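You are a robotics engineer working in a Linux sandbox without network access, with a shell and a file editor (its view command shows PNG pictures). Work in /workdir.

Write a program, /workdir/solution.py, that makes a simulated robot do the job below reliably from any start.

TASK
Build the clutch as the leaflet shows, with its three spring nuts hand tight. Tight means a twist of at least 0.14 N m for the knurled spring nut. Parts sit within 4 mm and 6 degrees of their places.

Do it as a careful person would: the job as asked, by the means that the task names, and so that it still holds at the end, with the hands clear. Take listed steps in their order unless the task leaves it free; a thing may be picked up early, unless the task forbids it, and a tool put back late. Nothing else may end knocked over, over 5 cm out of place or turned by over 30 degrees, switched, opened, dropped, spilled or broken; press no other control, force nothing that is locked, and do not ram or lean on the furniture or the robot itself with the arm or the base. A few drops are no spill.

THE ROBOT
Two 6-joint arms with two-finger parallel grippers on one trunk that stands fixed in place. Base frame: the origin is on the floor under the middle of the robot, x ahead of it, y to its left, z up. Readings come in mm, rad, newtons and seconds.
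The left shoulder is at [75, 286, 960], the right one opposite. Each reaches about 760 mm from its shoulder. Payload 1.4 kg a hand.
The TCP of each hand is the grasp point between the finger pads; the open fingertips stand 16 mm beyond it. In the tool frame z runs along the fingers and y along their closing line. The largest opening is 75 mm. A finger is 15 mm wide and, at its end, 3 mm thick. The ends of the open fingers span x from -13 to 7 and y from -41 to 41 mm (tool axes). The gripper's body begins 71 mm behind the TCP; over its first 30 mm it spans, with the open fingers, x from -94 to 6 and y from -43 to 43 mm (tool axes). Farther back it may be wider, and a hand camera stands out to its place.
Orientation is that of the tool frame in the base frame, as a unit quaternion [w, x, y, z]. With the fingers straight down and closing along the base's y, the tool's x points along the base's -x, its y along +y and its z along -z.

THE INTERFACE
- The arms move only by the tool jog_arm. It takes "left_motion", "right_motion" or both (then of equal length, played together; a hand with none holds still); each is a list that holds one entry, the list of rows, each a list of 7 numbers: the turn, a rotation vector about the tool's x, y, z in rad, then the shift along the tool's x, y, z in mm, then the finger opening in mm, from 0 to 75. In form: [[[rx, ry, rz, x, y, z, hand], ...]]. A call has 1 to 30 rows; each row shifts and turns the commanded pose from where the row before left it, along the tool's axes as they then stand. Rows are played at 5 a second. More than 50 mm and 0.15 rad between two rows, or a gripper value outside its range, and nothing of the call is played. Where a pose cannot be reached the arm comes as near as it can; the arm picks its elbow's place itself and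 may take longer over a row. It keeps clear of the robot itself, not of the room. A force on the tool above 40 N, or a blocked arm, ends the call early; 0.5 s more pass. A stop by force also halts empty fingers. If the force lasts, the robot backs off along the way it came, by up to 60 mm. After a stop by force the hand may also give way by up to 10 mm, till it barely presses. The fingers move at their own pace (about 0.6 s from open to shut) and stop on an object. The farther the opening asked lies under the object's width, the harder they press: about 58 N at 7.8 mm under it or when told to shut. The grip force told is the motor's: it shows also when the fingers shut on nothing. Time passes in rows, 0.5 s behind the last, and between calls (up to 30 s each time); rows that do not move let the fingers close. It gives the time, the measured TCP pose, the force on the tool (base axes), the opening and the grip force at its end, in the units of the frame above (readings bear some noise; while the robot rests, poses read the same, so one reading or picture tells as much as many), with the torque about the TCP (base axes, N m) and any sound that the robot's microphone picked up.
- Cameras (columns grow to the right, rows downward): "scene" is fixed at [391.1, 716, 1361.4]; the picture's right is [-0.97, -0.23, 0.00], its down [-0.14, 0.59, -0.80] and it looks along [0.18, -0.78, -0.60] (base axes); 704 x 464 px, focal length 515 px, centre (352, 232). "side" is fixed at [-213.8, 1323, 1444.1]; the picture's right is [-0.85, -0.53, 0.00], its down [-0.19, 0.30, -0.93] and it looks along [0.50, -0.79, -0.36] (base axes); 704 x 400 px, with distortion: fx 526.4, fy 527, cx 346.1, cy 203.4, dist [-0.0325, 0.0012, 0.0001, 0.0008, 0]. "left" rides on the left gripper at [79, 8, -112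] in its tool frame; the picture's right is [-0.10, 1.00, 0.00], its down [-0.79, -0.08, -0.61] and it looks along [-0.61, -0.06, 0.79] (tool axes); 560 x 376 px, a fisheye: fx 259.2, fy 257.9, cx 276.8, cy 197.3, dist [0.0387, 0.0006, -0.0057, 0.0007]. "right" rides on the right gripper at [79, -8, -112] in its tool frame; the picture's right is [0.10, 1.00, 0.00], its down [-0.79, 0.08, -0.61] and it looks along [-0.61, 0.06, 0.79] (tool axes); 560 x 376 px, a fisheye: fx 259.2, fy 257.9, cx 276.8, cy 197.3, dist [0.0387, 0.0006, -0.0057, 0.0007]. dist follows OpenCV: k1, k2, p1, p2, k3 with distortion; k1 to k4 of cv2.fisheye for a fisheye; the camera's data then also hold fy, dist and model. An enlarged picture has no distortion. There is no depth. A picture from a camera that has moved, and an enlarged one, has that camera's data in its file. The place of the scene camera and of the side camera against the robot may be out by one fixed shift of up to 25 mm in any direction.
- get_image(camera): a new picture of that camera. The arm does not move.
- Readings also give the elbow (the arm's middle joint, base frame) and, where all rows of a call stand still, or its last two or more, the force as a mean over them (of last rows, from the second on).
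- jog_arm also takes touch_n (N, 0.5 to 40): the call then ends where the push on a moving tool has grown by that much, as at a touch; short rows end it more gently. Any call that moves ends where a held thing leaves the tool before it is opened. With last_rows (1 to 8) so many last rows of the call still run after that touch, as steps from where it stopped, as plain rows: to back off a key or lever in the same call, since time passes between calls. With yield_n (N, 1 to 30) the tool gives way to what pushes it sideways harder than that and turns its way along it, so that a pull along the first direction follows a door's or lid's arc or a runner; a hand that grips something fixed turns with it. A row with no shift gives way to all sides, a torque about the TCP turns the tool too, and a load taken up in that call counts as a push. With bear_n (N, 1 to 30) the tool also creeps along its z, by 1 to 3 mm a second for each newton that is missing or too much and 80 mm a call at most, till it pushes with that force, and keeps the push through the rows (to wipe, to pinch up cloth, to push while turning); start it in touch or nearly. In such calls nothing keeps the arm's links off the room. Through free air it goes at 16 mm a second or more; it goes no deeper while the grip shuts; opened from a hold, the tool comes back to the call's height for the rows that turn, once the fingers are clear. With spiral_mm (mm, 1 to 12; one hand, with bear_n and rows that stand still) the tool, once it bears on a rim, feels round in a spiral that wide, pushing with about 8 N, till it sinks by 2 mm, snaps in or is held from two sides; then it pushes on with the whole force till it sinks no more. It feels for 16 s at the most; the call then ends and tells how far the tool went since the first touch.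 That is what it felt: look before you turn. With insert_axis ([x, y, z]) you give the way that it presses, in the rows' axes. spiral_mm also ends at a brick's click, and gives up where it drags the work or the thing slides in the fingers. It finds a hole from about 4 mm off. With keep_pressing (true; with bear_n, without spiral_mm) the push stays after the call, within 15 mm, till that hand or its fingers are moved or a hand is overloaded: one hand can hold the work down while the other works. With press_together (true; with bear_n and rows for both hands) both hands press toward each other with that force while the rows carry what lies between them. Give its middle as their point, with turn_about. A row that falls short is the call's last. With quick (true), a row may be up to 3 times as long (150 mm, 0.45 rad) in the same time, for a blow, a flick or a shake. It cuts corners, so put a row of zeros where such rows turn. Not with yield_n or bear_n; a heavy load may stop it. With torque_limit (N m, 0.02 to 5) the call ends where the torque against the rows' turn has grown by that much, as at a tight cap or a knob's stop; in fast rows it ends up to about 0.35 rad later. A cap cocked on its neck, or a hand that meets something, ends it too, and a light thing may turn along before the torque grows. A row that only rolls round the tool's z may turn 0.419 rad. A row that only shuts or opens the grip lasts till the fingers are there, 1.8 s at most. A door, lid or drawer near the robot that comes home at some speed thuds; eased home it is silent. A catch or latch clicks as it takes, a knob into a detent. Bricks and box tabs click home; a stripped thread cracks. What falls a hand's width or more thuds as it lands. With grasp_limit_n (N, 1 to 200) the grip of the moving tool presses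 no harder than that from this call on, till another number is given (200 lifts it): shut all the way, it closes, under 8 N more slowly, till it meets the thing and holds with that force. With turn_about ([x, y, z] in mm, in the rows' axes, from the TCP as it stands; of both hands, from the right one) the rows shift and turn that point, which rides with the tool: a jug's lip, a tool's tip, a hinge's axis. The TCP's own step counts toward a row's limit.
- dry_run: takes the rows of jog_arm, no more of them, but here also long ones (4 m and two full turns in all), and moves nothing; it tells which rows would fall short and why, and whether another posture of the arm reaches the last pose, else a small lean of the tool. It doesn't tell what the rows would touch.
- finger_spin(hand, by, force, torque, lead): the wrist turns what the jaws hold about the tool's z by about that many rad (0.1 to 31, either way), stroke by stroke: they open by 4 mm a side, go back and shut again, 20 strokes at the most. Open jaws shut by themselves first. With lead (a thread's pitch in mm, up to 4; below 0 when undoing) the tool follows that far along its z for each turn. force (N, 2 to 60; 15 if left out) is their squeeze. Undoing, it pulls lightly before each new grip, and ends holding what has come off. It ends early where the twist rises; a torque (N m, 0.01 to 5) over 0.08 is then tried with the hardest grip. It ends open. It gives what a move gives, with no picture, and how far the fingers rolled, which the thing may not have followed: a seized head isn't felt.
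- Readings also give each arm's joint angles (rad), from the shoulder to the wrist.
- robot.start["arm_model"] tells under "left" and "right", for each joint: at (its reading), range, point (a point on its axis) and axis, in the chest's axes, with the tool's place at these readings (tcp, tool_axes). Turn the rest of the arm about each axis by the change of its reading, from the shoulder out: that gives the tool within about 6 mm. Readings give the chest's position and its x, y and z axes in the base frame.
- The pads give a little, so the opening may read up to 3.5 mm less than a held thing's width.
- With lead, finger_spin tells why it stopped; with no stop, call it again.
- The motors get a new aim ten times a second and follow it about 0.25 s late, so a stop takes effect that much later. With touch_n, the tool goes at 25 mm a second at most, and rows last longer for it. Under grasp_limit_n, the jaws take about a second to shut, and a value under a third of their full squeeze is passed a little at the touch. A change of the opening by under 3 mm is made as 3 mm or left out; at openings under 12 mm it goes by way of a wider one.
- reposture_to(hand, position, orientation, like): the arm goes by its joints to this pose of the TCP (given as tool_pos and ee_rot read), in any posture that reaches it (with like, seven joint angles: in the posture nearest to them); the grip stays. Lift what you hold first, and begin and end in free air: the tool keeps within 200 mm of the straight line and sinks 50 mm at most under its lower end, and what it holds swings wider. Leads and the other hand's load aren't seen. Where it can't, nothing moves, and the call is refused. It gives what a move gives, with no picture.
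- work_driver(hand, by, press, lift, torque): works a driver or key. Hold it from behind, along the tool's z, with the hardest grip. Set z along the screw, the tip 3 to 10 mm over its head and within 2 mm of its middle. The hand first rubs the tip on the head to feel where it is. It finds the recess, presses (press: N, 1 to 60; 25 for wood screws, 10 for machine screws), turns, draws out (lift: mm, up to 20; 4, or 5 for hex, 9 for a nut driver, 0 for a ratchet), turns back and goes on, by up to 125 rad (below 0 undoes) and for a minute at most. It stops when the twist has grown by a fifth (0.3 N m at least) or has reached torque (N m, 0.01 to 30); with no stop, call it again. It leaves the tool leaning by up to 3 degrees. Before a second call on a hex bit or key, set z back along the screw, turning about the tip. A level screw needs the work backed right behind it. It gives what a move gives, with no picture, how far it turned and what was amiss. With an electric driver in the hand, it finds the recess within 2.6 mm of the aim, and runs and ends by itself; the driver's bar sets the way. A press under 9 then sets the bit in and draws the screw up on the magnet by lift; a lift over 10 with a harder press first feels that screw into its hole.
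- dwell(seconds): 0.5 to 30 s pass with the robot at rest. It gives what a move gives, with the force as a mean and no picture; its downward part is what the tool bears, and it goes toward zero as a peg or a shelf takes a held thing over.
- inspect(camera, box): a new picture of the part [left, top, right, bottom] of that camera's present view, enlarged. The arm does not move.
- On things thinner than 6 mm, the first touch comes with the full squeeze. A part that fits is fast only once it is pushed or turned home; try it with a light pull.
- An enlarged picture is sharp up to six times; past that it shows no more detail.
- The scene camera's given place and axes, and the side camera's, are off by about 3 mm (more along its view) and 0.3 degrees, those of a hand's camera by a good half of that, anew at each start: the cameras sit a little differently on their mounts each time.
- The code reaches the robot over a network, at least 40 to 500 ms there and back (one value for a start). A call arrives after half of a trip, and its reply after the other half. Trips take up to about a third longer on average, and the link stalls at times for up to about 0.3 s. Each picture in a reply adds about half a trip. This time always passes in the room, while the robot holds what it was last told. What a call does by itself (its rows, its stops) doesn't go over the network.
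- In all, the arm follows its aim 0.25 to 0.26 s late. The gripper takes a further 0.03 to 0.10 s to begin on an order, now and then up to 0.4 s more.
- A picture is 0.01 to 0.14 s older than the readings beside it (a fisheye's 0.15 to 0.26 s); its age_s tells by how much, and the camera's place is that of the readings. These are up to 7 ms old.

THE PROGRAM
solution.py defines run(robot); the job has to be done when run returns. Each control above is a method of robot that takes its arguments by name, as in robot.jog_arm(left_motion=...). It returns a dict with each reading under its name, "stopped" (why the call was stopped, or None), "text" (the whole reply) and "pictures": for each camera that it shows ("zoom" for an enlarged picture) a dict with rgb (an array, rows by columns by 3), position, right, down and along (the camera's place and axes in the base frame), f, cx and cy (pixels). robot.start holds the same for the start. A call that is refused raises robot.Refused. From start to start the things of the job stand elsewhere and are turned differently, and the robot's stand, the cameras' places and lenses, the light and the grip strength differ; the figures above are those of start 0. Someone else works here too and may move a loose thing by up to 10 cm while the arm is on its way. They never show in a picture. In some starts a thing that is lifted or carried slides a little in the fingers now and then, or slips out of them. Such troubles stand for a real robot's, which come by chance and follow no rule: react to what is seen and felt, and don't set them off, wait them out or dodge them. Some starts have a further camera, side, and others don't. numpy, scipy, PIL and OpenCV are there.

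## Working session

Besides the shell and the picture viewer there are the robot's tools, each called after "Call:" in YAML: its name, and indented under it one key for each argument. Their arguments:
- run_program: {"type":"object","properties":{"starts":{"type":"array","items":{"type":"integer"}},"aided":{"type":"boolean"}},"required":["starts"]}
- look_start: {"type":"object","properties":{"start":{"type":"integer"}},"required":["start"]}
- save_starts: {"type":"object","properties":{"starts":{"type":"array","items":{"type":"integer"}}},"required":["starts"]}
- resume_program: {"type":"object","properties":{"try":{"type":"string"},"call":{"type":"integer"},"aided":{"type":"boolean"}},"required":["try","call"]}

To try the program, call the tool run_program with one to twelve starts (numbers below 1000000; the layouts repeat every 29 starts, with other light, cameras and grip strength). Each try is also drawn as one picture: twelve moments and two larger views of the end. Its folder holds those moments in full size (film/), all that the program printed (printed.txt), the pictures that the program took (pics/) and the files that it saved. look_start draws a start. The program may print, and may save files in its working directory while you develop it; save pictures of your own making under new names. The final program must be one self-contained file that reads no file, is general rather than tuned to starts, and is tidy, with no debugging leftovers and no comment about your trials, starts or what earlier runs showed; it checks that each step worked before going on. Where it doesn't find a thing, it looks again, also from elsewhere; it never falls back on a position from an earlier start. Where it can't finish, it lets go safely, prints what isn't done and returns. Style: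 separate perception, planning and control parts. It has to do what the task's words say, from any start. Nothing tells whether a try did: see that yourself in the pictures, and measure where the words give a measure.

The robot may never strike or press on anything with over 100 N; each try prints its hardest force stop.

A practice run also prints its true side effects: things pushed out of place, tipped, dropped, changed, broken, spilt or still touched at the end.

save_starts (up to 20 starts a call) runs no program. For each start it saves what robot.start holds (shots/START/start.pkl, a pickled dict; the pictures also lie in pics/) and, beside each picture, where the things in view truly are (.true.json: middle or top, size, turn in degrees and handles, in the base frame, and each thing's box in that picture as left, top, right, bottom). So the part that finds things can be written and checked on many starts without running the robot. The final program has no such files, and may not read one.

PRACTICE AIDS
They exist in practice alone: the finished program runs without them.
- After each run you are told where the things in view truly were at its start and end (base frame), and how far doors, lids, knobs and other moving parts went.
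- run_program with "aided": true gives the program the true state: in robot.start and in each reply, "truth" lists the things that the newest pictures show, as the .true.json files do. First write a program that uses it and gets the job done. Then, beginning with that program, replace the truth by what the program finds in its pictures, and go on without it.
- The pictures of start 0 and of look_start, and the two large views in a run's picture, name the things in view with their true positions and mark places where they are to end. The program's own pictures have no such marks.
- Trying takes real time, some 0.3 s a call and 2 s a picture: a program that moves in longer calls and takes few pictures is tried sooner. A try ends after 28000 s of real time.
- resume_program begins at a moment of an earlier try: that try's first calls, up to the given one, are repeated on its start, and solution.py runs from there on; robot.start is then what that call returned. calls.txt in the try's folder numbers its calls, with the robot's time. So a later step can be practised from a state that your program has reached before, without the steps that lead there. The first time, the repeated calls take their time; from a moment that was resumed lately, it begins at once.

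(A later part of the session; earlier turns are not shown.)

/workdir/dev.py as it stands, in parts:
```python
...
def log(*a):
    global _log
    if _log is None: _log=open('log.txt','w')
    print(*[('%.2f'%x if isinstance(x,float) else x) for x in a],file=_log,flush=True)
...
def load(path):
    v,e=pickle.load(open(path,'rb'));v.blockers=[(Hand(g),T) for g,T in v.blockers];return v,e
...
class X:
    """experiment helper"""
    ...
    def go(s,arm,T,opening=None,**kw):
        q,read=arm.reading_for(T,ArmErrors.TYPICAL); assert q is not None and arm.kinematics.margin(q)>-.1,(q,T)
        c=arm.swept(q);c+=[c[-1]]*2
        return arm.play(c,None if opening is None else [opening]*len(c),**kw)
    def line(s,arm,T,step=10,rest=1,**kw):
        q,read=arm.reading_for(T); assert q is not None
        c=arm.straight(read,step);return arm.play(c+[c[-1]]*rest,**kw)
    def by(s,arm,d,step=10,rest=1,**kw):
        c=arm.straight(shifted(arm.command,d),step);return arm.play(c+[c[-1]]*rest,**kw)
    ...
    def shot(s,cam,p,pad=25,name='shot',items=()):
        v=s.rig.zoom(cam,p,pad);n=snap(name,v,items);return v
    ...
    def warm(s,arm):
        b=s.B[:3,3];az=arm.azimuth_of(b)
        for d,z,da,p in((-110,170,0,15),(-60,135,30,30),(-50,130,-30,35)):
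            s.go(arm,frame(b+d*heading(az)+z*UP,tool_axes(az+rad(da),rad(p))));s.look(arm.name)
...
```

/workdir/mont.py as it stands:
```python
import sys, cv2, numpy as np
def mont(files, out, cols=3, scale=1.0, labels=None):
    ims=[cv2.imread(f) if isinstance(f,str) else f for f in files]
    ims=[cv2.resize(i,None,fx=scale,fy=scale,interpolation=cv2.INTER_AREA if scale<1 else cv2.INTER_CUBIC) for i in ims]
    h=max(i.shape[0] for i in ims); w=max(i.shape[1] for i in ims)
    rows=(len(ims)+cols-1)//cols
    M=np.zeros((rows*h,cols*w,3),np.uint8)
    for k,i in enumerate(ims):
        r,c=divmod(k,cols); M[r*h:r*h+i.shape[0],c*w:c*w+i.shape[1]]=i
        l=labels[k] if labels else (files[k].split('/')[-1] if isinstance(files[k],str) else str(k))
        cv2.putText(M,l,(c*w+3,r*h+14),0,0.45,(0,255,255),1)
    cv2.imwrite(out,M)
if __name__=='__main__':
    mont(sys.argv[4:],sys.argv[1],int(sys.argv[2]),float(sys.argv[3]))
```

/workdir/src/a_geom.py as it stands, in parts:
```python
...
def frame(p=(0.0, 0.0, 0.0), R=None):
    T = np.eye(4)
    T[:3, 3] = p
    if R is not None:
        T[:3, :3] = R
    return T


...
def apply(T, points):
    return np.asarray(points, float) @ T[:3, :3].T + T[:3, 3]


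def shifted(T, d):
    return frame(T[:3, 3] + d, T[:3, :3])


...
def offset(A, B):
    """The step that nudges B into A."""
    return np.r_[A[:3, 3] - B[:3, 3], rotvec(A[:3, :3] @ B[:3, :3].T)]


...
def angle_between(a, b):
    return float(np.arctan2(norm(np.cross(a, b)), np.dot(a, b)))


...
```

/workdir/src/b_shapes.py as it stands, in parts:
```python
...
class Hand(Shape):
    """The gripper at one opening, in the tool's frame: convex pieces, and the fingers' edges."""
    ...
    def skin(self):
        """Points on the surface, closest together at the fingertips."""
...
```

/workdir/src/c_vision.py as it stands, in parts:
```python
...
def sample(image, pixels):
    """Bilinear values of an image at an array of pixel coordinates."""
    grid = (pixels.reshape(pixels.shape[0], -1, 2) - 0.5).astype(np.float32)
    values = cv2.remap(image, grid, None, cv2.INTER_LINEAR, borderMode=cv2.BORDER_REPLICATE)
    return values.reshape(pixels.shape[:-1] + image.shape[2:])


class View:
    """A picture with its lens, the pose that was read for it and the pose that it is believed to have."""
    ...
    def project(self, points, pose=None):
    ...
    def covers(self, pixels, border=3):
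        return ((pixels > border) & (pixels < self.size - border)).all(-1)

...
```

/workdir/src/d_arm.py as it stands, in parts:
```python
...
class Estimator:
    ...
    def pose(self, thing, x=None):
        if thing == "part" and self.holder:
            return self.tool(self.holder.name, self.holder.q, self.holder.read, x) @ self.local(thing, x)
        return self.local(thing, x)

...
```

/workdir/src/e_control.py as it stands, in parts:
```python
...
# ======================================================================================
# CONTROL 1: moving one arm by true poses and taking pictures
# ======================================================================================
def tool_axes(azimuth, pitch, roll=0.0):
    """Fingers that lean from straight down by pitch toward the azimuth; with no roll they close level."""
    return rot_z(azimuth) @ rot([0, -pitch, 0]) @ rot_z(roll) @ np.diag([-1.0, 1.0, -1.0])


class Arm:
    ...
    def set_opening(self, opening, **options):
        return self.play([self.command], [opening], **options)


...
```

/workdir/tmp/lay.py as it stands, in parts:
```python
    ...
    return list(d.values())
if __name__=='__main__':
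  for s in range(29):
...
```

```bash
cd /workdir; ./L | grep -v basket | cut -c1-200
```

```text
/workdir/runs/018_start23
mount right 0.84 [-1.1   0.59  3.57] [ 0.03 -0.02 -0.03]
mount left 0.85 [-1.21 -0.36  1.71] [-0.07 -0.03  0.07]
!! jog_arm right hand out of reach, approached as far as the arm can: row 13 (row 13: the arm would meet the other arm; short by 2.0 mm and 0.07 rad)
8 left friction plate q 0.78 396 innov [-4.72  3.18  2.08] [ 0.37 -0.09 -0.23] now [597.8 323.4 758.1] tilt 0.1 yaw -87.5
9 left friction plate q 0.75 392 innov [ 0.2  -0.18 -0.83] [ 0.08  0.07 -0.  ] now [597.8 323.3 758.1] tilt 0.1 yaw -87.5
  settle 0 [ 0.6 -0.8 -2.9] [ 0.6 -0.8 -2.9] [0.1 0.1 0.3]
10 left friction plate q 0.76 375 innov [ 0.23 -0.4  -0.35] [0.05 0.02 0.02] now [597.8 323.2 758.1] tilt 0.1 yaw -87.5
  settle 8 [-0.9 -1.1 -8.5] [-2.9  0.7 -2.4] [-0.1  0.6  0. ]
11 left friction plate q 0.76 371 innov [ 0.17 -2.33 -0.36] [ 0.02  0.02 -0.22] now [597.7 323.1 758.1] tilt 0.1 yaw -87.5
grip 17.80 36.60 tool err [ 1.3  -2.42  1.86] [-0.19 -0.37 -0.27]
in hand [ 3.13 49.45 12.83] [ 105.13 -103.8   -38.01]
lifted 17.80 36.50 [-0.5  0.4 -0.4]
12 left friction plate q 0.72 352 innov [-1.58  3.38  2.55] [5.63 0.01 0.44] now [578.5 325.7 778.7] tilt 6.9 yaw -87.0
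in hand [ 2.6  53.04 10.38] [ 104.39 -101.05  -31.87]
lifted ring [581.  325.5 849.3] tilt 6.7 yaw -86.9
TRUTH friction plate [581.0, 325.0, 851.0] yaw -87.00 tilt 6 [840.0, 862.0] {}
14 left friction plate q 0.73 351 innov [-0.79  0.19  0.57] [-0.2  -0.16 -0.19] now [501.1  -9.9 855.4] tilt 0.3 yaw -129.3
16 left friction plate q 0.72 338 innov [-0.3   0.05  0.21] [-0.02 -0.11 -0.04] now [501.9 -11.1 819.9] tilt 0.3 yaw -129.4
  settle 6 [ 0.8 -2.9 -5.6] [ 0.4 -0.2  0.9] [-0.  -0.2  0.1]
18 left friction plate q 0.73 336 innov [-0.23  0.08  0.1 ] [ 0.03 -0.02  0.01] now [501.8 -14.6 813. ] tilt 0.2 yaw -129.7
  settle 3 [ 1.1  0.3 -4.1] [ 0.  -0.1  1. ] [-0.1  0.1 -0.2]
20 left friction plate q 0.72 326 innov [-0.14  0.02  0.06] [-0.01 -0.03 -0.02] now [502.5 -13.9 808.1] tilt 0.2 yaw -129.3
  settle 6 [ 0.2 -0.1  1. ] [-0.1  0.1  0.4] [-0.  -0.1  0.1]
release at [ 0.16 -0.17 68.5 ] [ 0.01  0.13 -0.15]
TRUTH friction plate [504.0, -16.0, 809.0] yaw -130.00 tilt 0 [807.0, 811.0] {}
TRUTH friction plate [503.0, -14.0, 784.0] yaw -129.00 tilt 0 [782.0, 785.0] {}
22 left steel plate q 0.82 240 innov [-0.41  2.64 -3.54] [ 0.13  0.4  -0.4 ] now [449.6 317.1 757.9] tilt 0.0 yaw -87.4
23 left steel plate q 0.80 236 innov [ 0.64 -0.16 -0.77] [ 0.02  0.02 -0.07] now [449.6 317.  757.9] tilt 0.0 yaw -87.4
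  settle 1 [ 2.6 -1.2 -0.6] [-0.5 -0.2 -0.5] [ 0.   0.2 -0.1]
24 left steel plate q 0.80 225 innov [ 0.13 -0.31 -0.03] [ 0.02 -0.02 -0.01] now [449.6 317.  757.9] tilt 0.0 yaw -87.4
  settle 8 [-0.8 -1.1 -5.4] [-4.2 -0.2 -3. ] [-0.   1.  -0.1]
25 left steel plate q 0.79 226 innov [-0.64 -0.64 -0.91] [-0.12  0.15 -0.04] now [449.5 316.9 757.9] tilt 0.0 yaw -87.5
grip 11.50 32.20 tool err [-4.92 -2.95 -2.81] [-0.25  1.03 -0.53]
in hand [11.06 45.87 12.29] [ 104.45 -102.74  -39.29]
lifted 11.50 31.60 [ 0.9 -0.1 -2.2]
26 left steel plate q 0.47 219 innov [0.59 2.96 0.66] [ 0.78 -0.05  2.17] now [418.6 317.3 771.7] tilt 7.0 yaw -86.0
in hand [10.15 48.77 12.1 ] [ 102.24 -104.22  -37.84]
lifted ring [416.  318.1 837.5] tilt 7.5 yaw -86.0
TRUTH steel plate [424.0, 318.0, 838.0] yaw -101.00 tilt 2 [834.0, 841.0] {}
28 left steel plate q 0.46 219 innov [0.39 0.12 0.07] [-0.09 -0.2   0.42] now [500.2 -11.1 853.2] tilt 0.5 yaw -120.0
30 left steel plate q 0.51 208 innov [0.16 0.09 0.05] [ 0.05 -0.02  0.05] now [500.4 -13.  816.8] tilt 0.5 yaw -120.4
  settle 3 [ 2.2 -1.3 -3. ] [ 0.3  0.1 -0.1] [-0.  -0.1  0. ]
32 left steel plate q 0.48 205 innov [ 0.14 -0.02 -0.06] [ 0.05 -0.04  0.03] now [502.6 -14.5 813.9] tilt 0.1 yaw -120.6
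  settle 5 [ 0.2  0.2 -4.9] [-0.1 -0.4  0.7] [0.  0.1 0.2]
34 left steel plate q 0.53 199 innov [ 0.15 -0.36  0.38] [ 0.01  0.04 -0.07] now [502.7 -14.8 808. ] tilt 0.1 yaw -120.9
  settle 6 [0.4 0.2 0.9] [0.3 0.2 0.2] [-0.  -0.1 -0.1]
release at [-0.36 -0.18 68.76] [0.03 0.09 0.08]
TRUTH steel plate [510.0, -20.0, 809.0] yaw -136.00 tilt 3 [804.0, 814.0] {}
TRUTH steel plate [510.0, -20.0, 806.0] yaw -136.00 tilt 1 [804.0, 809.0] {}
36 left friction plate q 0.79 396 innov [-2.73  2.66  1.93] [ 0.04 -0.07 -0.36] now [454.3 167.5 758.2] tilt 0.0 yaw -87.3
37 left friction plate q 0.77 385 innov [ 0.69 -0.02  0.07] [-0.06 -0.11 -0.02] now [454.5 167.5 758.2] tilt 0.1 yaw -87.4
  settle 1 [ 2.3 -1.7  0.8] [-0.6  0.1 -0.5] [ 0.2 -0.  -0.1]
38 left friction plate q 0.77 365 innov [-0.09 -1.25 -0.08] [-0.07 -0.09 -0.12] now [454.5 167.2 758.2] tilt 0.1 yaw -87.4
  settle 3 [-0.2 -1.1 -4.9] [ 0.  -0.4  0.1] [-0.1 -0.1  0.2]
39 left friction plate q 0.77 347 innov [-0.11 -1.2   0.19] [-0.08 -0.05 -0.16] now [454.5 167.  758.2] tilt 0.1 yaw -87.5
grip 18.20 36.50 tool err [ 0.47 -1.04  0.57] [-0.06 -0.2  -0.03]
in hand [  4.63 -53.08  12.98] [ 104.78 -103.95  -37.95]
lifted 18.20 36.30 [ 0.4  0.5 -1.4]
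40 left friction plate q 0.76 341 innov [-2.18  0.6  -0.12] [-0.13 -0.   -2.47] now [449.7 168.7 792.2] tilt 0.6 yaw -89.9
in hand [  6.15 -52.52  12.05] [ 107.28 -102.04  -38.95]
lifted ring [449.8 167.8 861. ] tilt 0.7 yaw -90.1
TRUTH friction plate [451.0, 167.0, 863.0] yaw -90.00 tilt 1 [860.0, 866.0] {}
42 left friction plate q 0.74 342 innov [-0.31  0.53  0.08] [ 0.06 -0.03  0.05] now [502.8 -11.1 854.4] tilt 0.2 yaw -129.3
44 left friction plate q 0.74 325 innov [-0.11  0.22  0.02] [0.02 0.01 0.01] now [503.  -11.9 817.8] tilt 0.3 yaw -129.4
  settle 4 [ 0.3 -3.  -4. ] [-0.   0.5  0.6] [0.  0.1 0. ]
46 left friction plate q 0.73 324 innov [-0.1   0.19 -0.03] [ 0.04 -0.01  0.01] now [503.3 -14.9 813. ] tilt 0.2 yaw -129.5
  settle 8 [-0.1  0.1 -4.1] [-0.8  1.2 -1.1] [0.1 0.2 0.1]
48 left friction plate q 0.72 320 innov [-0.11  0.15 -0.06] [ 0.06 -0.   -0.  ] now [504.  -16.3 810.4] tilt 0.3 yaw -129.6
  settle 8 [-0.9  1.5 -1.4] [-0.2  0.6 -0.9] [ 0.   0.1 -0.1]
release at [ 0.32 -0.65 69.85] [-0.   -0.06  0.11]
TRUTH friction plate [504.0, -17.0, 811.0] yaw -129.00 tilt 0 [809.0, 813.0] {}
TRUTH friction plate [503.0, -14.0, 784.0] yaw -129.00 tilt 0 [782.0, 785.0] {}
50 left steel plate q 0.84 240 innov [ 1.29  1.54 -0.86] [ 0.04 -0.02 -0.19] now [606.8 173.7 757.9] tilt 0.0 yaw -87.3
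51 left steel plate q 0.84 236 innov [ 0.25  0.25 -0.17] [-0.   -0.03  0.01] now [606.8 173.8 757.9] tilt 0.0 yaw -87.3
  settle 1 [ 2.   0.1 -0.6] [-0.1  0.5 -0.1] [-0.1  0.4  0. ]
52 left steel plate q 0.81 221 innov [ 0.15 -0.48  0.02] [ 0.01 -0.03 -0.03] now [606.9 173.7 757.9] tilt 0.1 yaw -87.3
  settle 8 [ 0.1 -0.9 -5.5] [-3.4  0.1 -2.6] [ 0.2  0.7 -0.1]
53 left steel plate q 0.77 221 innov [-0.68 -0.1  -1.15] [ 0.08  0.07 -0.05] now [606.8 173.7 757.8] tilt 0.0 yaw -87.3
!! jog_arm stopped in row 1 (left hand): the held thing left the tool; the commanded pose is now the measured one
grip 0.00 3.80 tool err [-6.37  1.56 -5.62] [ 0.25  1.6  -0.16]
in hand [ 14.44 -46.59  13.2 ] [ 103.54 -102.54  -38.94]
lifted 0.00 3.50 [-0.1  0.3  0.1]
54 left steel plate q 0.32 231 innov [-0.05 -0.1  -0.31] [-0.29  1.63  0.39] now [599.4 174.8 787.3] tilt 1.7 yaw -87.3
in hand [ 14.44 -46.59  13.2 ] [ 103.54 -102.54  -38.94]
lifted ring [601.8 175.7 856.2] tilt 1.7 yaw -87.2
TRUTH steel plate [612.0, 182.0, 759.0] yaw -81.00 tilt 0 [758.0, 760.0] {}
56 left steel plate q 0.35 225 innov [ 0.61  0.12 -0.01] [ 3.73 -1.98  2.48] now [497.5 -11.6 847.9] tilt 1.8 yaw -120.5
58 left steel plate q 0.42 211 innov [ 2.3   2.43 -0.34] [0.55 0.65 0.  ] now [498.6 -14.2 817.7] tilt 1.1 yaw -120.6
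  settle 6 [ 3.9 -0.8 -3.3] [ 0.1 -0.2  0.4] [-0.2 -0.1  0.1]
60 left steel plate q 0.60 221 innov [-0.73  0.57 -3.28] [-2.17 -0.23 -0.34] now [501.9 -14.1 810.6] tilt 2.0 yaw -121.0
  settle 3 [ 0.7 -1.5 -0.3] [-0.4  0.3 -0.8] [ 0.  -0.  -0.1]
62 left steel plate q 0.61 221 innov [-0.76  0.03 -0.81] [-0.79 -0.44  0.17] now [503.4 -15.2 809.5] tilt 0.6 yaw -120.2
  settle 2 [-0.1 -0.3 -0.3] [-0.2  0.2 -0.5] [ 0.   0.2 -0. ]
release at [ 0.31 -0.18 69.41] [-0.02 -0.24  0.02]
TRUTH steel plate [509.0, -20.0, 806.0] yaw -136.00 tilt 1 [804.0, 809.0] {}
TRUTH steel plate [509.0, -20.0, 806.0] yaw -136.00 tilt 1 [804.0, 809.0] {}
64 right friction plate q 0.78 396 innov [-4.57 -1.29  3.23] [-0.28 -0.26 -0.37] now [ 617.8 -190.3  758.1] tilt 0.1 yaw -90.2
65 right friction plate q 0.75 396 innov [ 0.35 -2.21 -1.78] [-0.13  0.08 -0.2 ] now [ 618.  -190.3  758.1] tilt 0.1 yaw -90.4
  settle 2 [ 2.7 -3.4 -3.6] [-0.5 -0.  -0.3] [-0.1  0.3  0.1]
66 right friction plate q 0.74 376 innov [ 0.3  0.2 -0.6] [ 0.01 -0.01 -0.03] now [ 618.  -190.3  758.1] tilt 0.1 yaw -90.4
  settle 8 [-1.2 -0.  -8.6] [-3.3 -0.1 -2.5] [-0.2  0.7  0. ]
67 right friction plate q 0.74 365 innov [ 0.09 -0.42 -0.54] [ 0.07  0.03 -0.05] now [ 618.  -190.3  758.1] tilt 0.1 yaw -90.4
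grip 18.50 36.50 tool err [1.16 0.14 2.15] [-0.07 -0.22 -0.  ]
in hand [  3.02 -51.88  12.26] [ 104.67 -104.08  -37.94]
lifted 18.50 36.20 [-0.5  0.5 -0.9]
68 right friction plate q 0.74 347 innov [-1.69 -0.7   0.71] [-1.49 -0.15 -2.47] now [ 604.  -195.4  777.8] tilt 3.6 yaw -92.7
in hand [  3.76 -52.68  11.  ] [ 107.29 -102.97  -40.18]
lifted ring [ 604.1 -194.2  847.7] tilt 3.6 yaw -92.7
TRUTH friction plate [604.0, -194.0, 849.0] yaw -92.00 tilt 4 [842.0, 856.0] {}
70 right friction plate q 0.71 348 innov [-0.7  -0.4   0.28] [0.06 0.04 0.02] now [503.6 -19.  850.3] tilt 0.8 yaw -40.1
72 right friction plate q 0.70 336 innov [-0.11  0.05 -0.02] [-0.02 -0.   -0.01] now [503.4 -15.8 819.9] tilt 0.2 yaw -39.7
  settle 8 [ 0.1  0.7 -5.8] [-1.2 -1.2 -0.6] [-0.3  0.4 -0. ]
74 right friction plate q 0.71 338 innov [-0.14  0.06 -0.12] [0.   0.02 0.02] now [504.6 -12.8 815.1] tilt 0.5 yaw -39.2
  settle 8 [-0.7 -1.9 -5.9] [-3.5 -2.3 -4. ] [-0.6  0.7 -0. ]
76 right friction plate q 0.70 337 innov [-0.16 -0.08 -0.09] [ 0.04  0.02 -0.05] now [506.9 -10.9 814.3] tilt 1.0 yaw -39.1
  settle 8 [-2.9 -3.7 -5. ] [-3.1 -2.7 -3.1] [-0.6  0.7 -0.2]
release at [ 3.3   2.92 72.28] [ 0.56 -0.65  0.18]
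TRUTH friction plate [509.0, -8.0, 815.0] yaw -39.00 tilt 1 [812.0, 818.0] {}
TRUTH friction plate [503.0, -14.0, 784.0] yaw -129.00 tilt 0 [782.0, 785.0] {}
TRUTH friction plate [493.0, -36.0, 809.0] yaw -119.00 tilt 1 [805.0, 812.0] {}
TRUTH friction plate [503.0, -14.0, 784.0] yaw -129.00 tilt 0 [782.0, 785.0] {}
TRUTH friction plate [488.0, -26.0, 812.0] yaw -25.00 tilt 1 [808.0, 815.0] {}
TRUTH steel plate [510.0, -19.0, 806.0] yaw -136.00 tilt 1 [804.0, 809.0] {}
TRUTH steel plate [612.0, 182.0, 759.0] yaw -81.00 tilt 0 [758.0, 760.0] {}
CALLS
```

```bash
cd /workdir
cat > tmp/ortho.py <<'E'
import sys; sys.path.insert(0,'/workdir')
from dev import *
def ortho(v,x0,x1,y0,y1,z,s=2):
    xs=np.arange(x1,x0,-1/s);ys=np.arange(y1,y0,-1/s)
    P=np.stack(np.broadcast_arrays(xs[:,None],ys[None],z),-1)
    u=v.project(P);im=sample(v.rgb,u);im[~v.covers(u)]=0;return im
if __name__=='__main__':
    r='/workdir/runs/017_start15/views/'
    ims=[]
    for n,box in(('right1',(400,760,-440,-80)),('right2',(400,760,-440,-80)),('right3',(400,760,-440,-80)),('left0',(400,760,80,440))):
        v,_=load(r+n+'.pkl');im=np.ascontiguousarray(ortho(v,*box,749.)[...,::-1]);im=(255*(im/255)**.7).astype(np.uint8)
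        for x in range(box[0],box[1],20):
            cv2.line(im,(0,(box[1]-x)*2),(12,(box[1]-x)*2),(0,255,0));cv2.putText(im,str(x),(14,(box[1]-x)*2+4),0,.35,(0,255,0))
        for y in range(box[2],box[3],20):
            cv2.line(im,((box[3]-y)*2,0),((box[3]-y)*2,12),(0,255,0));cv2.putText(im,str(y),((box[3]-y)*2-14,24),0,.33,(0,255,0))
        ims.append(im)
    cv2.imwrite('/workdir/tmp/m.png',np.vstack([np.hstack(ims[:2]),np.hstack(ims[2:])]))
E
python3 tmp/ortho.py
```

```text
(no output)
```

View /workdir/tmp/m.png

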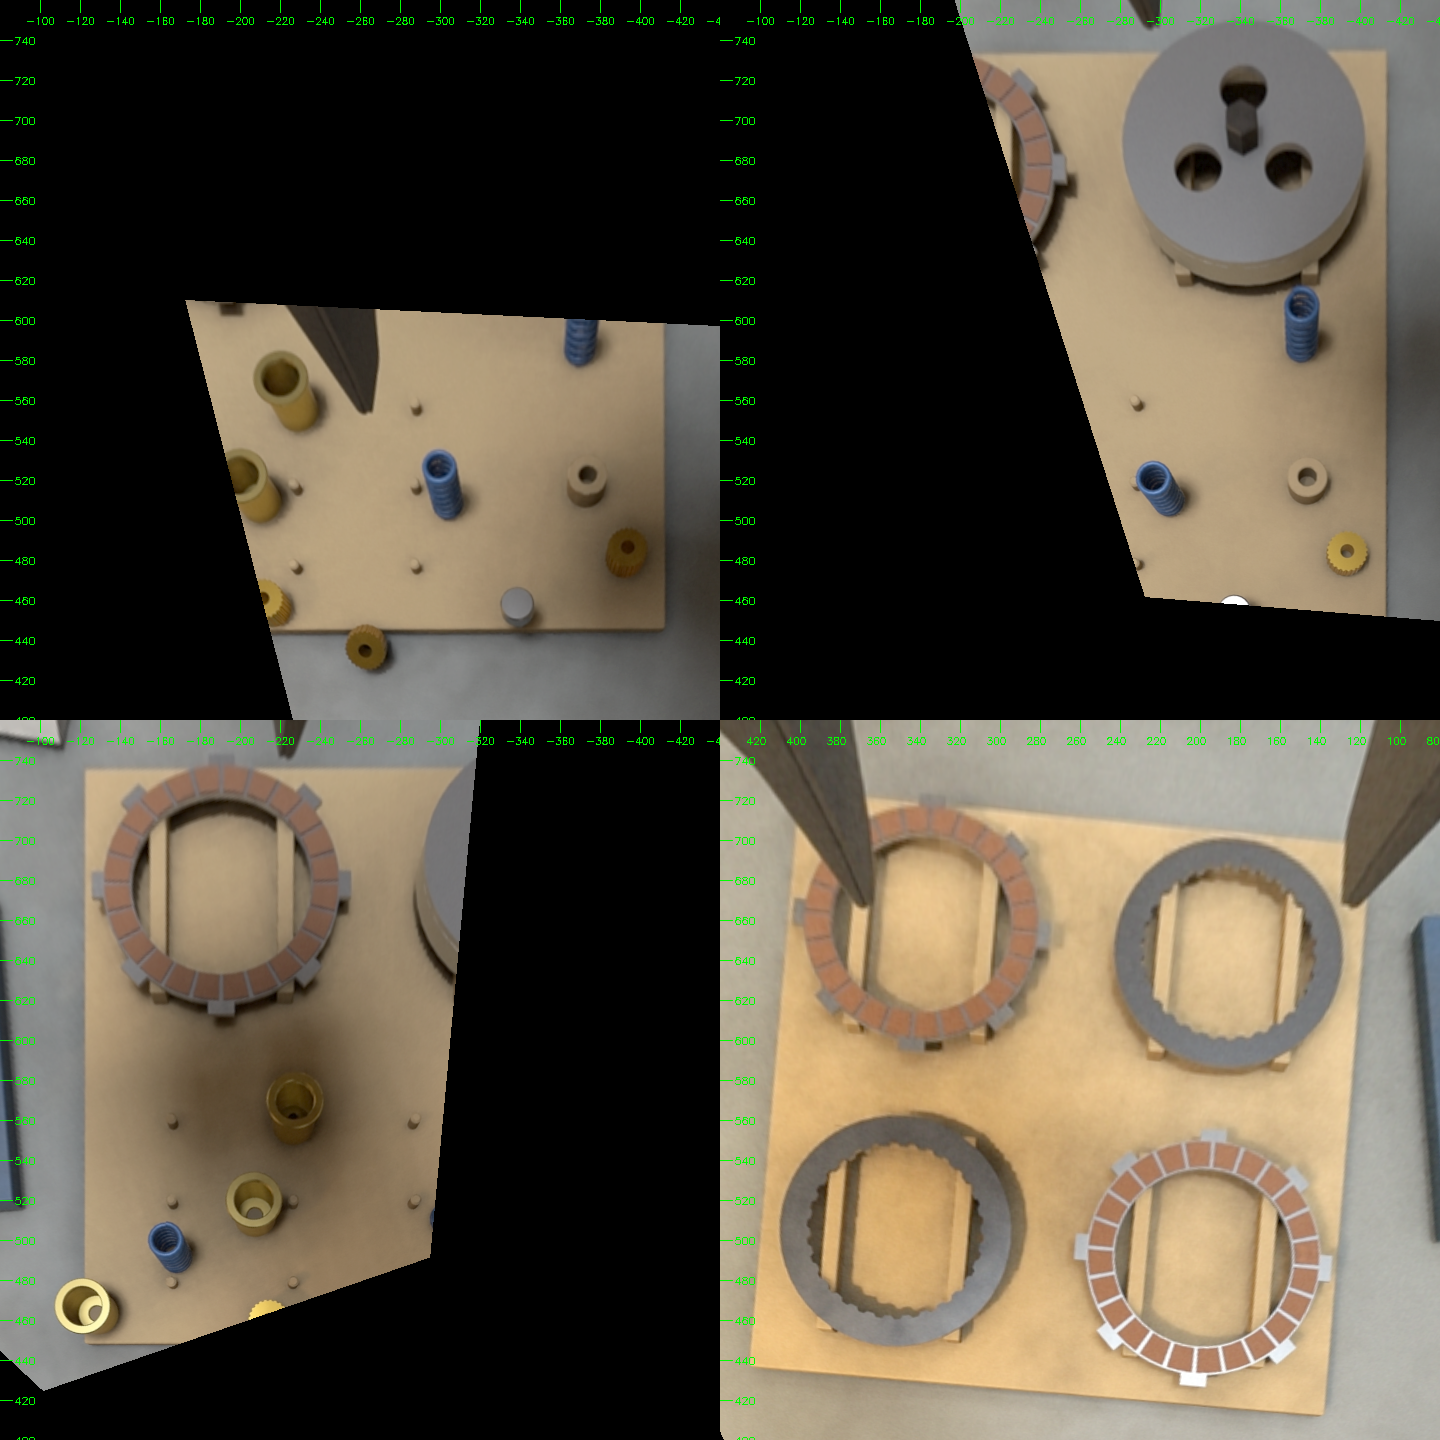

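```bash
cd /workdir && cat pfit.py; cat g6.py | head -40; python3 -c "
import pickle,numpy as np
d=pickle.load(open('shots/0/start.pkl','rb'))
m=d['arm_model']['right']
for k,v in m.items(): print(k,np.round(v,3).tolist() if not isinstance(v,str) else v)
"
```

```text
"""generic parameter fitting on edges (dev only)"""
from dev import *
def pfit(shared,ssig,local,lsig,model,views,stages,verbose=True):
    """model(k,shared,local_vec,sel)->(world pts,tangents,sel) in view k's frame; groups: views[k]=(view,group)"""
    shared=np.array(shared,float);s0=shared.copy();local=np.array(local,float);l0=local.copy();ns=len(shared);nl=local.shape[1]
    for reach,blur,sigma in stages:
        H=np.diag(np.r_[1/np.array(ssig)**2,np.tile(1/np.array(lsig)**2,len(local))]);data=[]
        for k,(v,g) in enumerate(views):
            P,Tn,sel=model(k,shared,local[g],None)
            if len(P)<5: continue
            u=v.project(P);a=unit(v.project(P+.1*Tn)-u);n=np.c_[-a[:,1],a[:,0]]
            J=np.zeros((len(P),ns+nl))
            for i in range(ns+nl):
                d=np.zeros(ns+nl);d[i]=1e-3
                J[:,i]=((v.project(model(k,shared+d[:ns],local[g]+d[ns:],sel)[0])-u)*n).sum(1)*1e3
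            o,s=v.edge_candidates(u,n,reach,blur);data.append((np.r_[np.arange(ns),ns+g*nl+np.arange(nl)],J,o,s));v.cache={}
        step=np.zeros(len(H));tp=np.r_[s0-shared,(l0-local).ravel()]
        for it in range(12):
            A=H.copy();b=H@(tp-step);Q=[]
            for idx,J,o,s in data:
                miss=o-(J@step[idx])[:,None];pull=s*np.exp(-.5*(miss/sigma)**2);tot=pull.sum(1);w=tot/(tot+.15)
                A[np.ix_(idx,idx)]+=(J.T*w)@J/(3*sigma**2);b[idx]+=J.T@((pull*miss).sum(1)/(tot+.15))/(3*sigma**2);Q.append(w.mean())
            step+=np.linalg.solve(A,b)
        shared+=step[:ns];local+=step[ns:].reshape(local.shape)
        if verbose:print(reach,'q %.2f'%np.mean(Q),shared)
    return shared,local,np.sqrt(np.diag(np.linalg.inv(A)))[:ns],np.array(Q)
from pfit import *
from mont import mont
import inspect,functools
d='runs/012_start23';ims=[]
for name,build,sig in(('knurled spring nut',nut_shape,[.3,.4,.5,.6,.3,.3,.15,.3]),('spring cup',cup_shape,[.3,.3,.6,.6,.3,.3,.15]),('clutch lifter',lifter_shape,[.2,.2,.6,.4,.3,.3]),('clutch spring',Spring,[.2,.2,.3,.2,.7,.01,.6]),('pressure plate',pressure_shape,[.5,.5,.4,4,.3,.3,.5,.01])):
    if len(sys.argv)>1 and sys.argv[1] not in name: continue
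    sg=inspect.signature(build).parameters;p0=np.array([v.default for v in sg.values()]);n=len(p0)
    V=[load(f'{d}/views/{name}_{i}.pkl') for i in range(5)];T=V[0][1]['pose'];vs=[v for v,e in V]
    for v in vs: v.blockers=v.blockers[1:]
    cached=functools.lru_cache(200)(lambda p:build(*p));S=build()
    best=None
    for yaw in (np.arange(12)*np.pi/6 if build is Spring else [0]):
      for dd in (-4,-2,0,2):
        G=shifted(T@frame(R=rot_z(yaw)),dd*unit(T[:3,3]-vs[0].eye))
        f=refine(vs,S,G,G,spread(3,[3,3,20 if build is Spring else 1]),stages=WIDE)
        if best is None or f.quality>best.quality:best=f
    T=best.pose;print(name,best.quality,fmt(offset(T,V[0][1]['pose'])))
    def model(k,sh,lo,sel):
        S=cached(tuple(sh[:n]));P=nudged(T,sh[n:]+lo);v=vs[k];pts,tg,_=S.edges(apply(inv(T),v.eye));w=apply(P,pts);t=tg@P[:3,:3].T
        if sel is None: sel=(len(w),np.flatnonzero(v.covers(v.project(w))&(np.linalg.norm(np.cross(t,unit(w-v.eye)),axis=1)>.25)&~v.hidden(w,[(S,P)])))
        assert len(w)==sel[0]
        return w[sel[1]],t[sel[1]],sel
    sh,lo,sd,Q=pfit(np.r_[p0,np.zeros(6)],np.r_[sig,2,2,2,.05,.05,.3],np.zeros((5,6)),[.15]*3+[.001]*3,model,[(v,i) for i,v in enumerate(vs)],[(10,1.5,4),(10,1.5,3),(6,1.2,2.2),(4,1,1.3),(3,1,.9)],False)
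    print('  ',', '.join('%s=%.2f'%x for x in zip(sg,sh)),'sd',sd[:n],'Q',Q,np.abs(lo[:,:3]).max())
    P=nudged(T,sh[n:]);S=cached(tuple(sh[:n]));print('   in hand',fmt(offset(inv(vs[0].blockers[0][1])@P,np.eye(4))))
    for k in(0,3,4):
        v=vs[k];im=draw(v,[(S,nudged(P,lo[k]))],scale=2);c=v.project(apply(P,[0,0,S.height/2]))*2;r=2*v.scale_at(P[:3,3])*(max(S.radius,S.height/2)*1.2+3)
        ims.append(cv2.resize(cv2.getRectSubPix(im,(int(2*r),int(2*r)),tuple(c)),(380,380),interpolation=cv2.INTER_AREA))
mont([ims[i*3+k] for k in range(3) for i in range(len(ims)//3)],'tmp/a.png',len(ims)//3,1.0)
at [0.034, 0.117, 0.0, 1.555, 1.47, 1.567, 0.036]
range [[-2.583, 3.019], [-1.536, 2.059], [0.0, 0.0], [0.035, 3.054], [-1.536, 1.536], [0.035, 3.107], [-2.059, 2.059]]
point [[60.0, -300.0, -40.9], [80.0, -299.3, 0.0], [80.0, -299.3, 0.0], [110.9, -298.2, 262.2], [360.6, -289.7, 297.1], [400.0, -288.4, 223.1], [360.5, -289.6, 187.8]]
axis [[0.0, 0.0, 1.0], [-0.034, 0.999, 0.0], [0.0, 0.0, 0.0], [-0.034, 0.999, 0.0], [-0.034, 0.999, 0.0], [-0.999, -0.034, 0.0], [-0.0, 0.004, -1.0]]Traceback (most recent call last):
  File "<string>", line 5, in <module>
    for k,v in m.items(): print(k,np.round(v,3).tolist() if not isinstance(v,str) else v)
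                                  ~~~~~~~~^^^^^
    return _wrapfunc(a, 'round', decimals=decimals, out=out)
    return _wrapit(obj, method, *args, **kwds)
    result = getattr(arr, method)(*args, **kwds)
numpy._core._exceptions._UFuncOutputCastingError: Cannot cast ufunc 'multiply' output from dtype('float64') to dtype('bool') with casting rule 'same_kind'
```

```bash
cd /workdir && cat > tmp/o2.py <<'E'
import sys; sys.path.insert(0,'/workdir/tmp')
from ortho import *
ims=[]
for s in (23,4,9,19,14,22,12,21):
    d=pickle.load(open(f'/workdir/shots/{s}/start.pkl','rb'));v=View('scene',d['pictures']['scene'])
    box=(200,1100,-900,700);im=np.ascontiguousarray(ortho(v,*box,740.,s=.45)[...,::-1]);im=(255*(im/255)**.7).astype(np.uint8)
    for x in range(box[0],box[1],100):
        cv2.line(im,(0,int((box[1]-x)*.45)),(12,int((box[1]-x)*.45)),(0,255,0));cv2.putText(im,str(x),(14,int((box[1]-x)*.45)+4),0,.35,(0,255,0))
    for y in range(box[2],box[3],100):
        cv2.line(im,(int((box[3]-y)*.45),0),(int((box[3]-y)*.45),12),(0,255,0));cv2.putText(im,str(y),(int((box[3]-y)*.45)-14,24),0,.33,(0,255,0))
    cv2.putText(im,str(s),(60,60),0,.8,(0,0,255),2);ims.append(im)
cv2.imwrite('/workdir/tmp/m.png',np.vstack([np.hstack(ims[i:i+2]) for i in range(0,8,2)]))
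E
python3 tmp/o2.py
```

```text
(no output)
```

View /workdir/tmp/m.png

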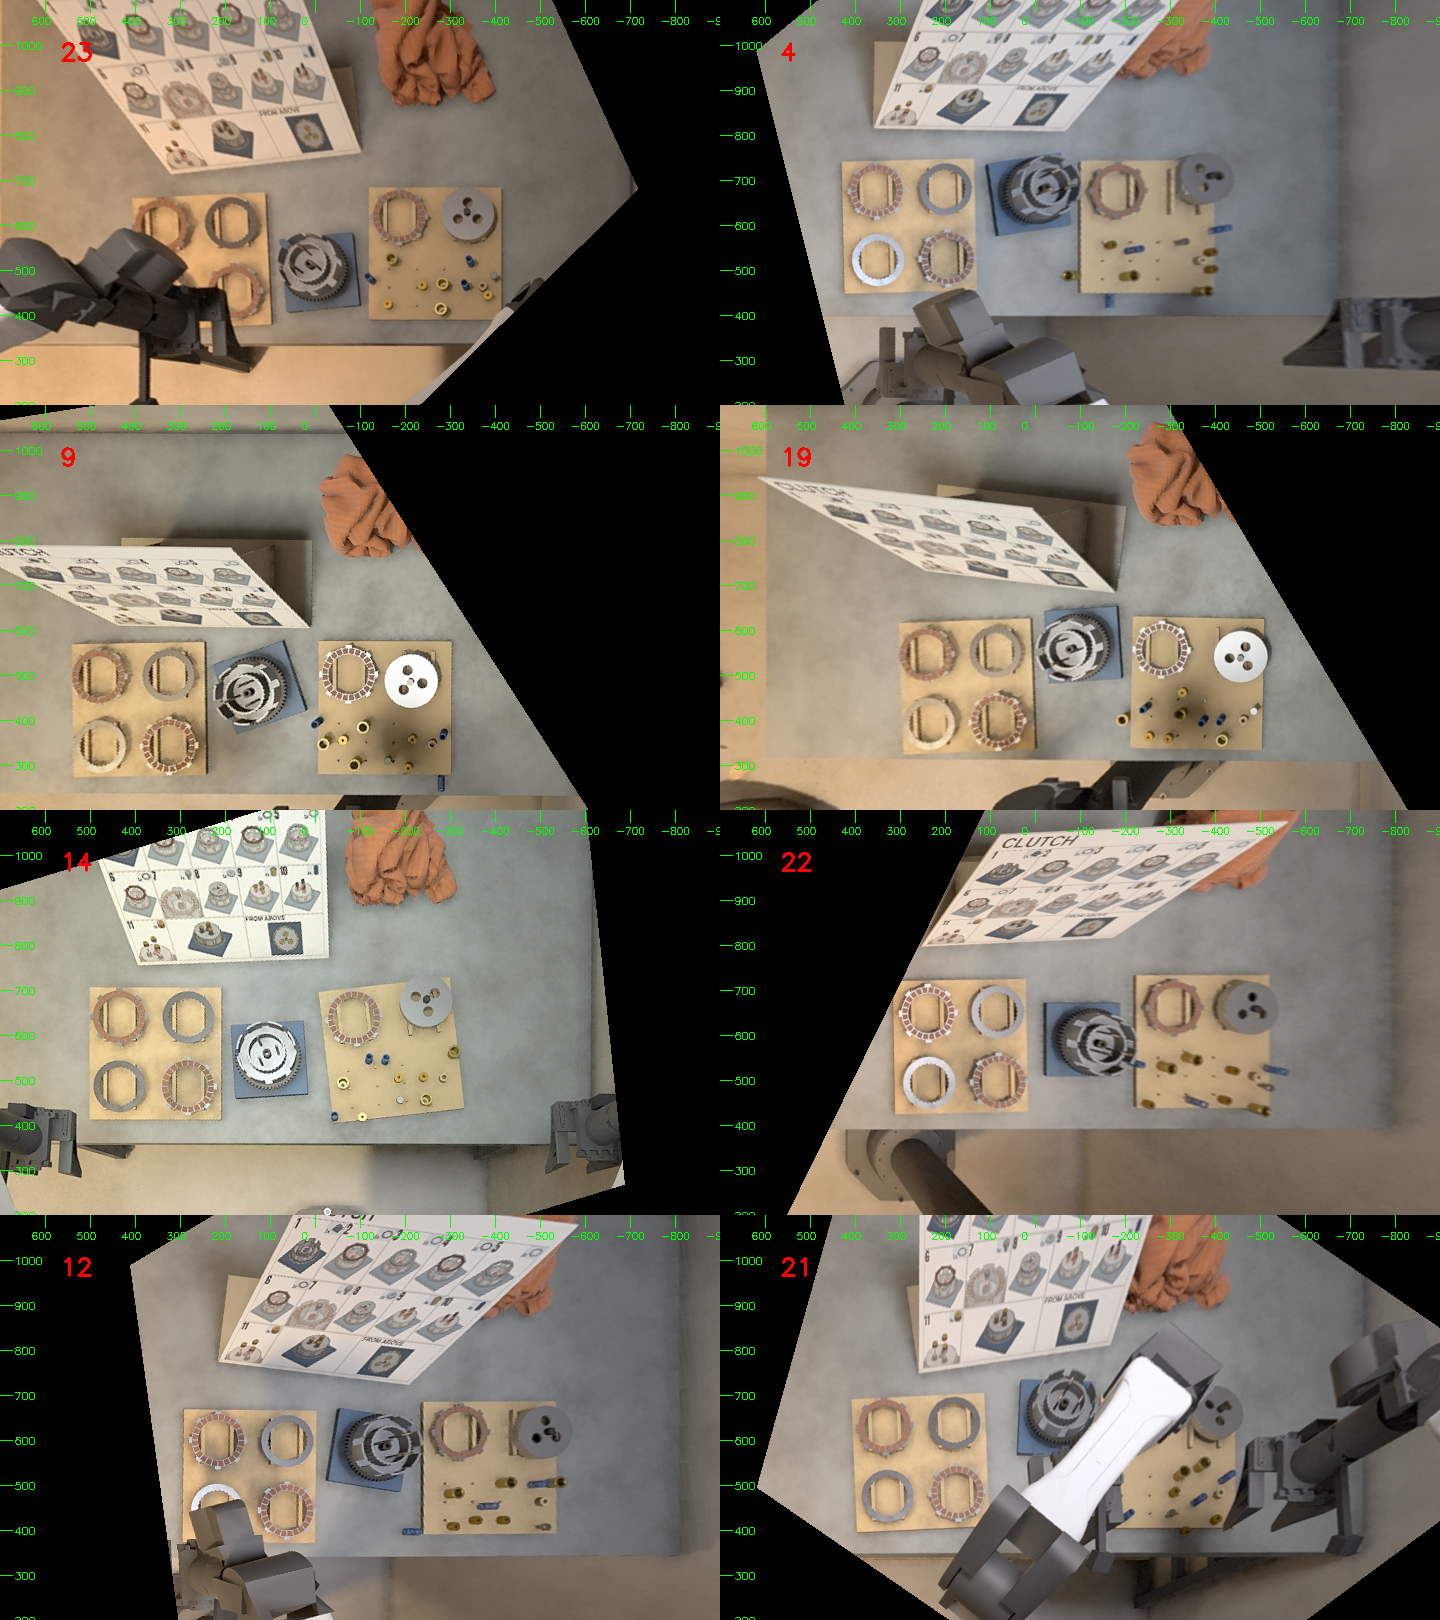

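```bash
cd /workdir
cat > solution.py <<'E'
import sys; sys.path.insert(0,'/workdir')
from dev import *
def run(robot):
    x=X(robot);L=x.L;x.warm(L)
    for p,az,pitch,z0 in(((470,490),25,15,775),((560,540),25,45,775),((580,540),25,58,790),((600,550),25,70,830),((620,550),25,82,860),((440,470),105,-30,780),((440,470),105,-45,795),((420,470),105,-60,830)):
        T=frame([*p,z0],tool_axes(rad(az),rad(pitch)));L.set_opening(16)
        try:
            x.go(L,shifted(T,70*UP));x.line(L,T)
        except AssertionError: log('no reach',pitch);continue
        zs=[]
        for i in range(22):
            x.by(L,-4*UP,2);lag=offset(L.command,L.read)[2];zs.append(round(L.pose[2,3]-740,1))
            if lag<-11:break
        P=L.pose;S=apply(P,Hand(L.gap).skin());k=S[:,2].argmin()
        log(pitch,'true pitch %.1f'%deg(angle_between(P[:3,2],-UP)),zs[-5:],'model low %.1f'%(S[k,2]-740),Hand(L.gap).skin()[k],L.force,L.torque)
        x.shot('scene',apply(P,[[0,0,20],[-90,0,-100],[100,0,-130],[-44,0,-220]]),20,f'p{pitch}')
        x.line(L,shifted(P,130*UP),20)
E
```

```text
(no output)
```

Call:
run_program:
  starts: [23]
  aided: true

```text
start 23: the program ran to its end; ended at 177 s after 116 calls; force stops 0; side effects: none; picture: runs/019_start23/film.png
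truly, at the start (base frame, mm): clutch basket middle [502.0, -14.0, 786.0], turned -84.0 degrees; friction plate middle [456.0, 166.0, 760.0], turned -87.0 degrees; steel plate middle [449.0, 316.0, 759.0], turned -87.0 degrees; friction plate middle [599.0, 323.0, 760.0], turned -87.0 degrees; steel plate middle [606.0, 173.0, 759.0], turned -87.0 degrees; friction plate middle [620.0, -190.0, 760.0], turned -90.0 degrees; clutch lifter middle [489.0, -395.0, 759.0], turned 152.0 degrees; pressure plate middle [620.0, -340.0, 770.0], turned -90.0 degrees; spring cup middle [525.0, -176.0, 760.0], turned -94.0 degrees; clutch spring middle [483.0, -130.0, 765.0], turned -177.0 degrees; spring cup middle [417.0, -282.0, 760.0], turned -156.0 degrees; clutch spring middle [469.0, -334.0, 765.0], turned 91.0 degrees; spring cup middle [471.0, -286.0, 760.0], turned 108.0 degrees; clutch spring middle [520.0, -344.0, 765.0], turned -110.0 degrees; knurled spring nut middle [430.0, -165.0, 755.0], turned -90.0 degrees; knurled spring nut middle [471.0, -240.0, 755.0], turned 131.0 degrees
truly, at the end (base frame, mm): clutch basket middle [502.0, -14.0, 786.0], turned -84.0 degrees; friction plate middle [456.0, 166.0, 760.0], turned -87.0 degrees; steel plate middle [449.0, 316.0, 759.0], turned -87.0 degrees; friction plate middle [599.0, 323.0, 760.0], turned -87.0 degrees; steel plate middle [606.0, 173.0, 759.0], turned -87.0 degrees; friction plate middle [620.0, -190.0, 760.0], turned -90.0 degrees; clutch lifter middle [489.0, -395.0, 759.0], turned 152.0 degrees; pressure plate middle [620.0, -340.0, 770.0], turned -90.0 degrees; spring cup middle [525.0, -176.0, 760.0], turned -94.0 degrees; clutch spring middle [483.0, -130.0, 765.0], turned -177.0 degrees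; spring cup middle [417.0, -282.0, 760.0], turned -156.0 degrees; clutch spring middle [469.0, -334.0, 765.0], turned 91.0 degrees; spring cup middle [471.0, -286.0, 760.0], turned 108.0 degrees; clutch spring middle [520.0, -344.0, 765.0], turned -110.0 degrees; knurled spring nut middle [430.0, -165.0, 755.0], turned -90.0 degrees; knurled spring nut middle [471.0, -240.0, 755.0], turned 131.0 degrees
```

```bash
cd /workdir; ./L | grep -v basket | cut -c1-250;  python3 mont.py tmp/m.png 4 0.6 runs/019*/dbg/*_p*
```

```text
/workdir/runs/019_start23
mount right 0.84 [-1.1   0.59  3.57] [ 0.03 -0.02 -0.03]
mount left 0.85 [-1.21 -0.36  1.71] [-0.07 -0.03  0.07]
15 true pitch 15.2 [np.float64(22.3), np.float64(19.0), np.float64(17.0), np.float64(16.7), np.float64(16.5)] model low -0.4 [ 7.3  10.75 15.5 ] [-2.1 -1.2  6. ] [0.08 0.04 0.01]
45 true pitch 45.7 [np.float64(23.0), np.float64(19.3), np.float64(16.6), np.float64(16.5), np.float64(16.1)] model low 0.1 [  7.3  -10.75  15.5 ] [-4.  -1.7  4.6] [0.   0.05 0.04]
58 true pitch 57.6 [np.float64(23.7), np.float64(21.5), np.float64(21.0), np.float64(20.3), np.float64(20.0)] model low -10.6 [ 99.  20. -99.] [-4.4 -1.  10.7] [-0.69  1.45 -0.04]
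70 true pitch 70.2 [np.float64(59.0), np.float64(54.7), np.float64(54.3), np.float64(54.5), np.float64(54.4)] model low -5.3 [ 99.  20. -99.] [-7.3 -3.6  9.8] [-0.65  1.48 -0.02]
82 true pitch 83.1 [np.float64(87.6), np.float64(85.0), np.float64(84.9), np.float64(85.8), np.float64(86.6)] model low 0.0 [ 99.  20. -99.] [-4.1 -1.1  6.8] [-0.38  0.82 -0.02]
-30 true pitch 30.1 [np.float64(21.9), np.float64(17.2), np.float64(16.3), np.float64(16.1), np.float64(15.8)] model low 0.7 [-3.2  10.75 15.5 ] [-1.7 -0.8  3.8] [ 0.06  0.05 -0.03]
-45 true pitch 45.2 [np.float64(31.4), np.float64(28.2), np.float64(27.9), np.float64(28.1), np.float64(28.7)] model low 2.9 [-95. -44. -60.] [-2.2 -1.   5.3] [0.68 0.07 0.21]
!! jog_arm left hand out of reach, approached as far as the arm can: row 7 (row 7: joint 4 at its end (1 is at the shoulder); short by 10.0 mm and 0.0 rad)
no reach -60
```

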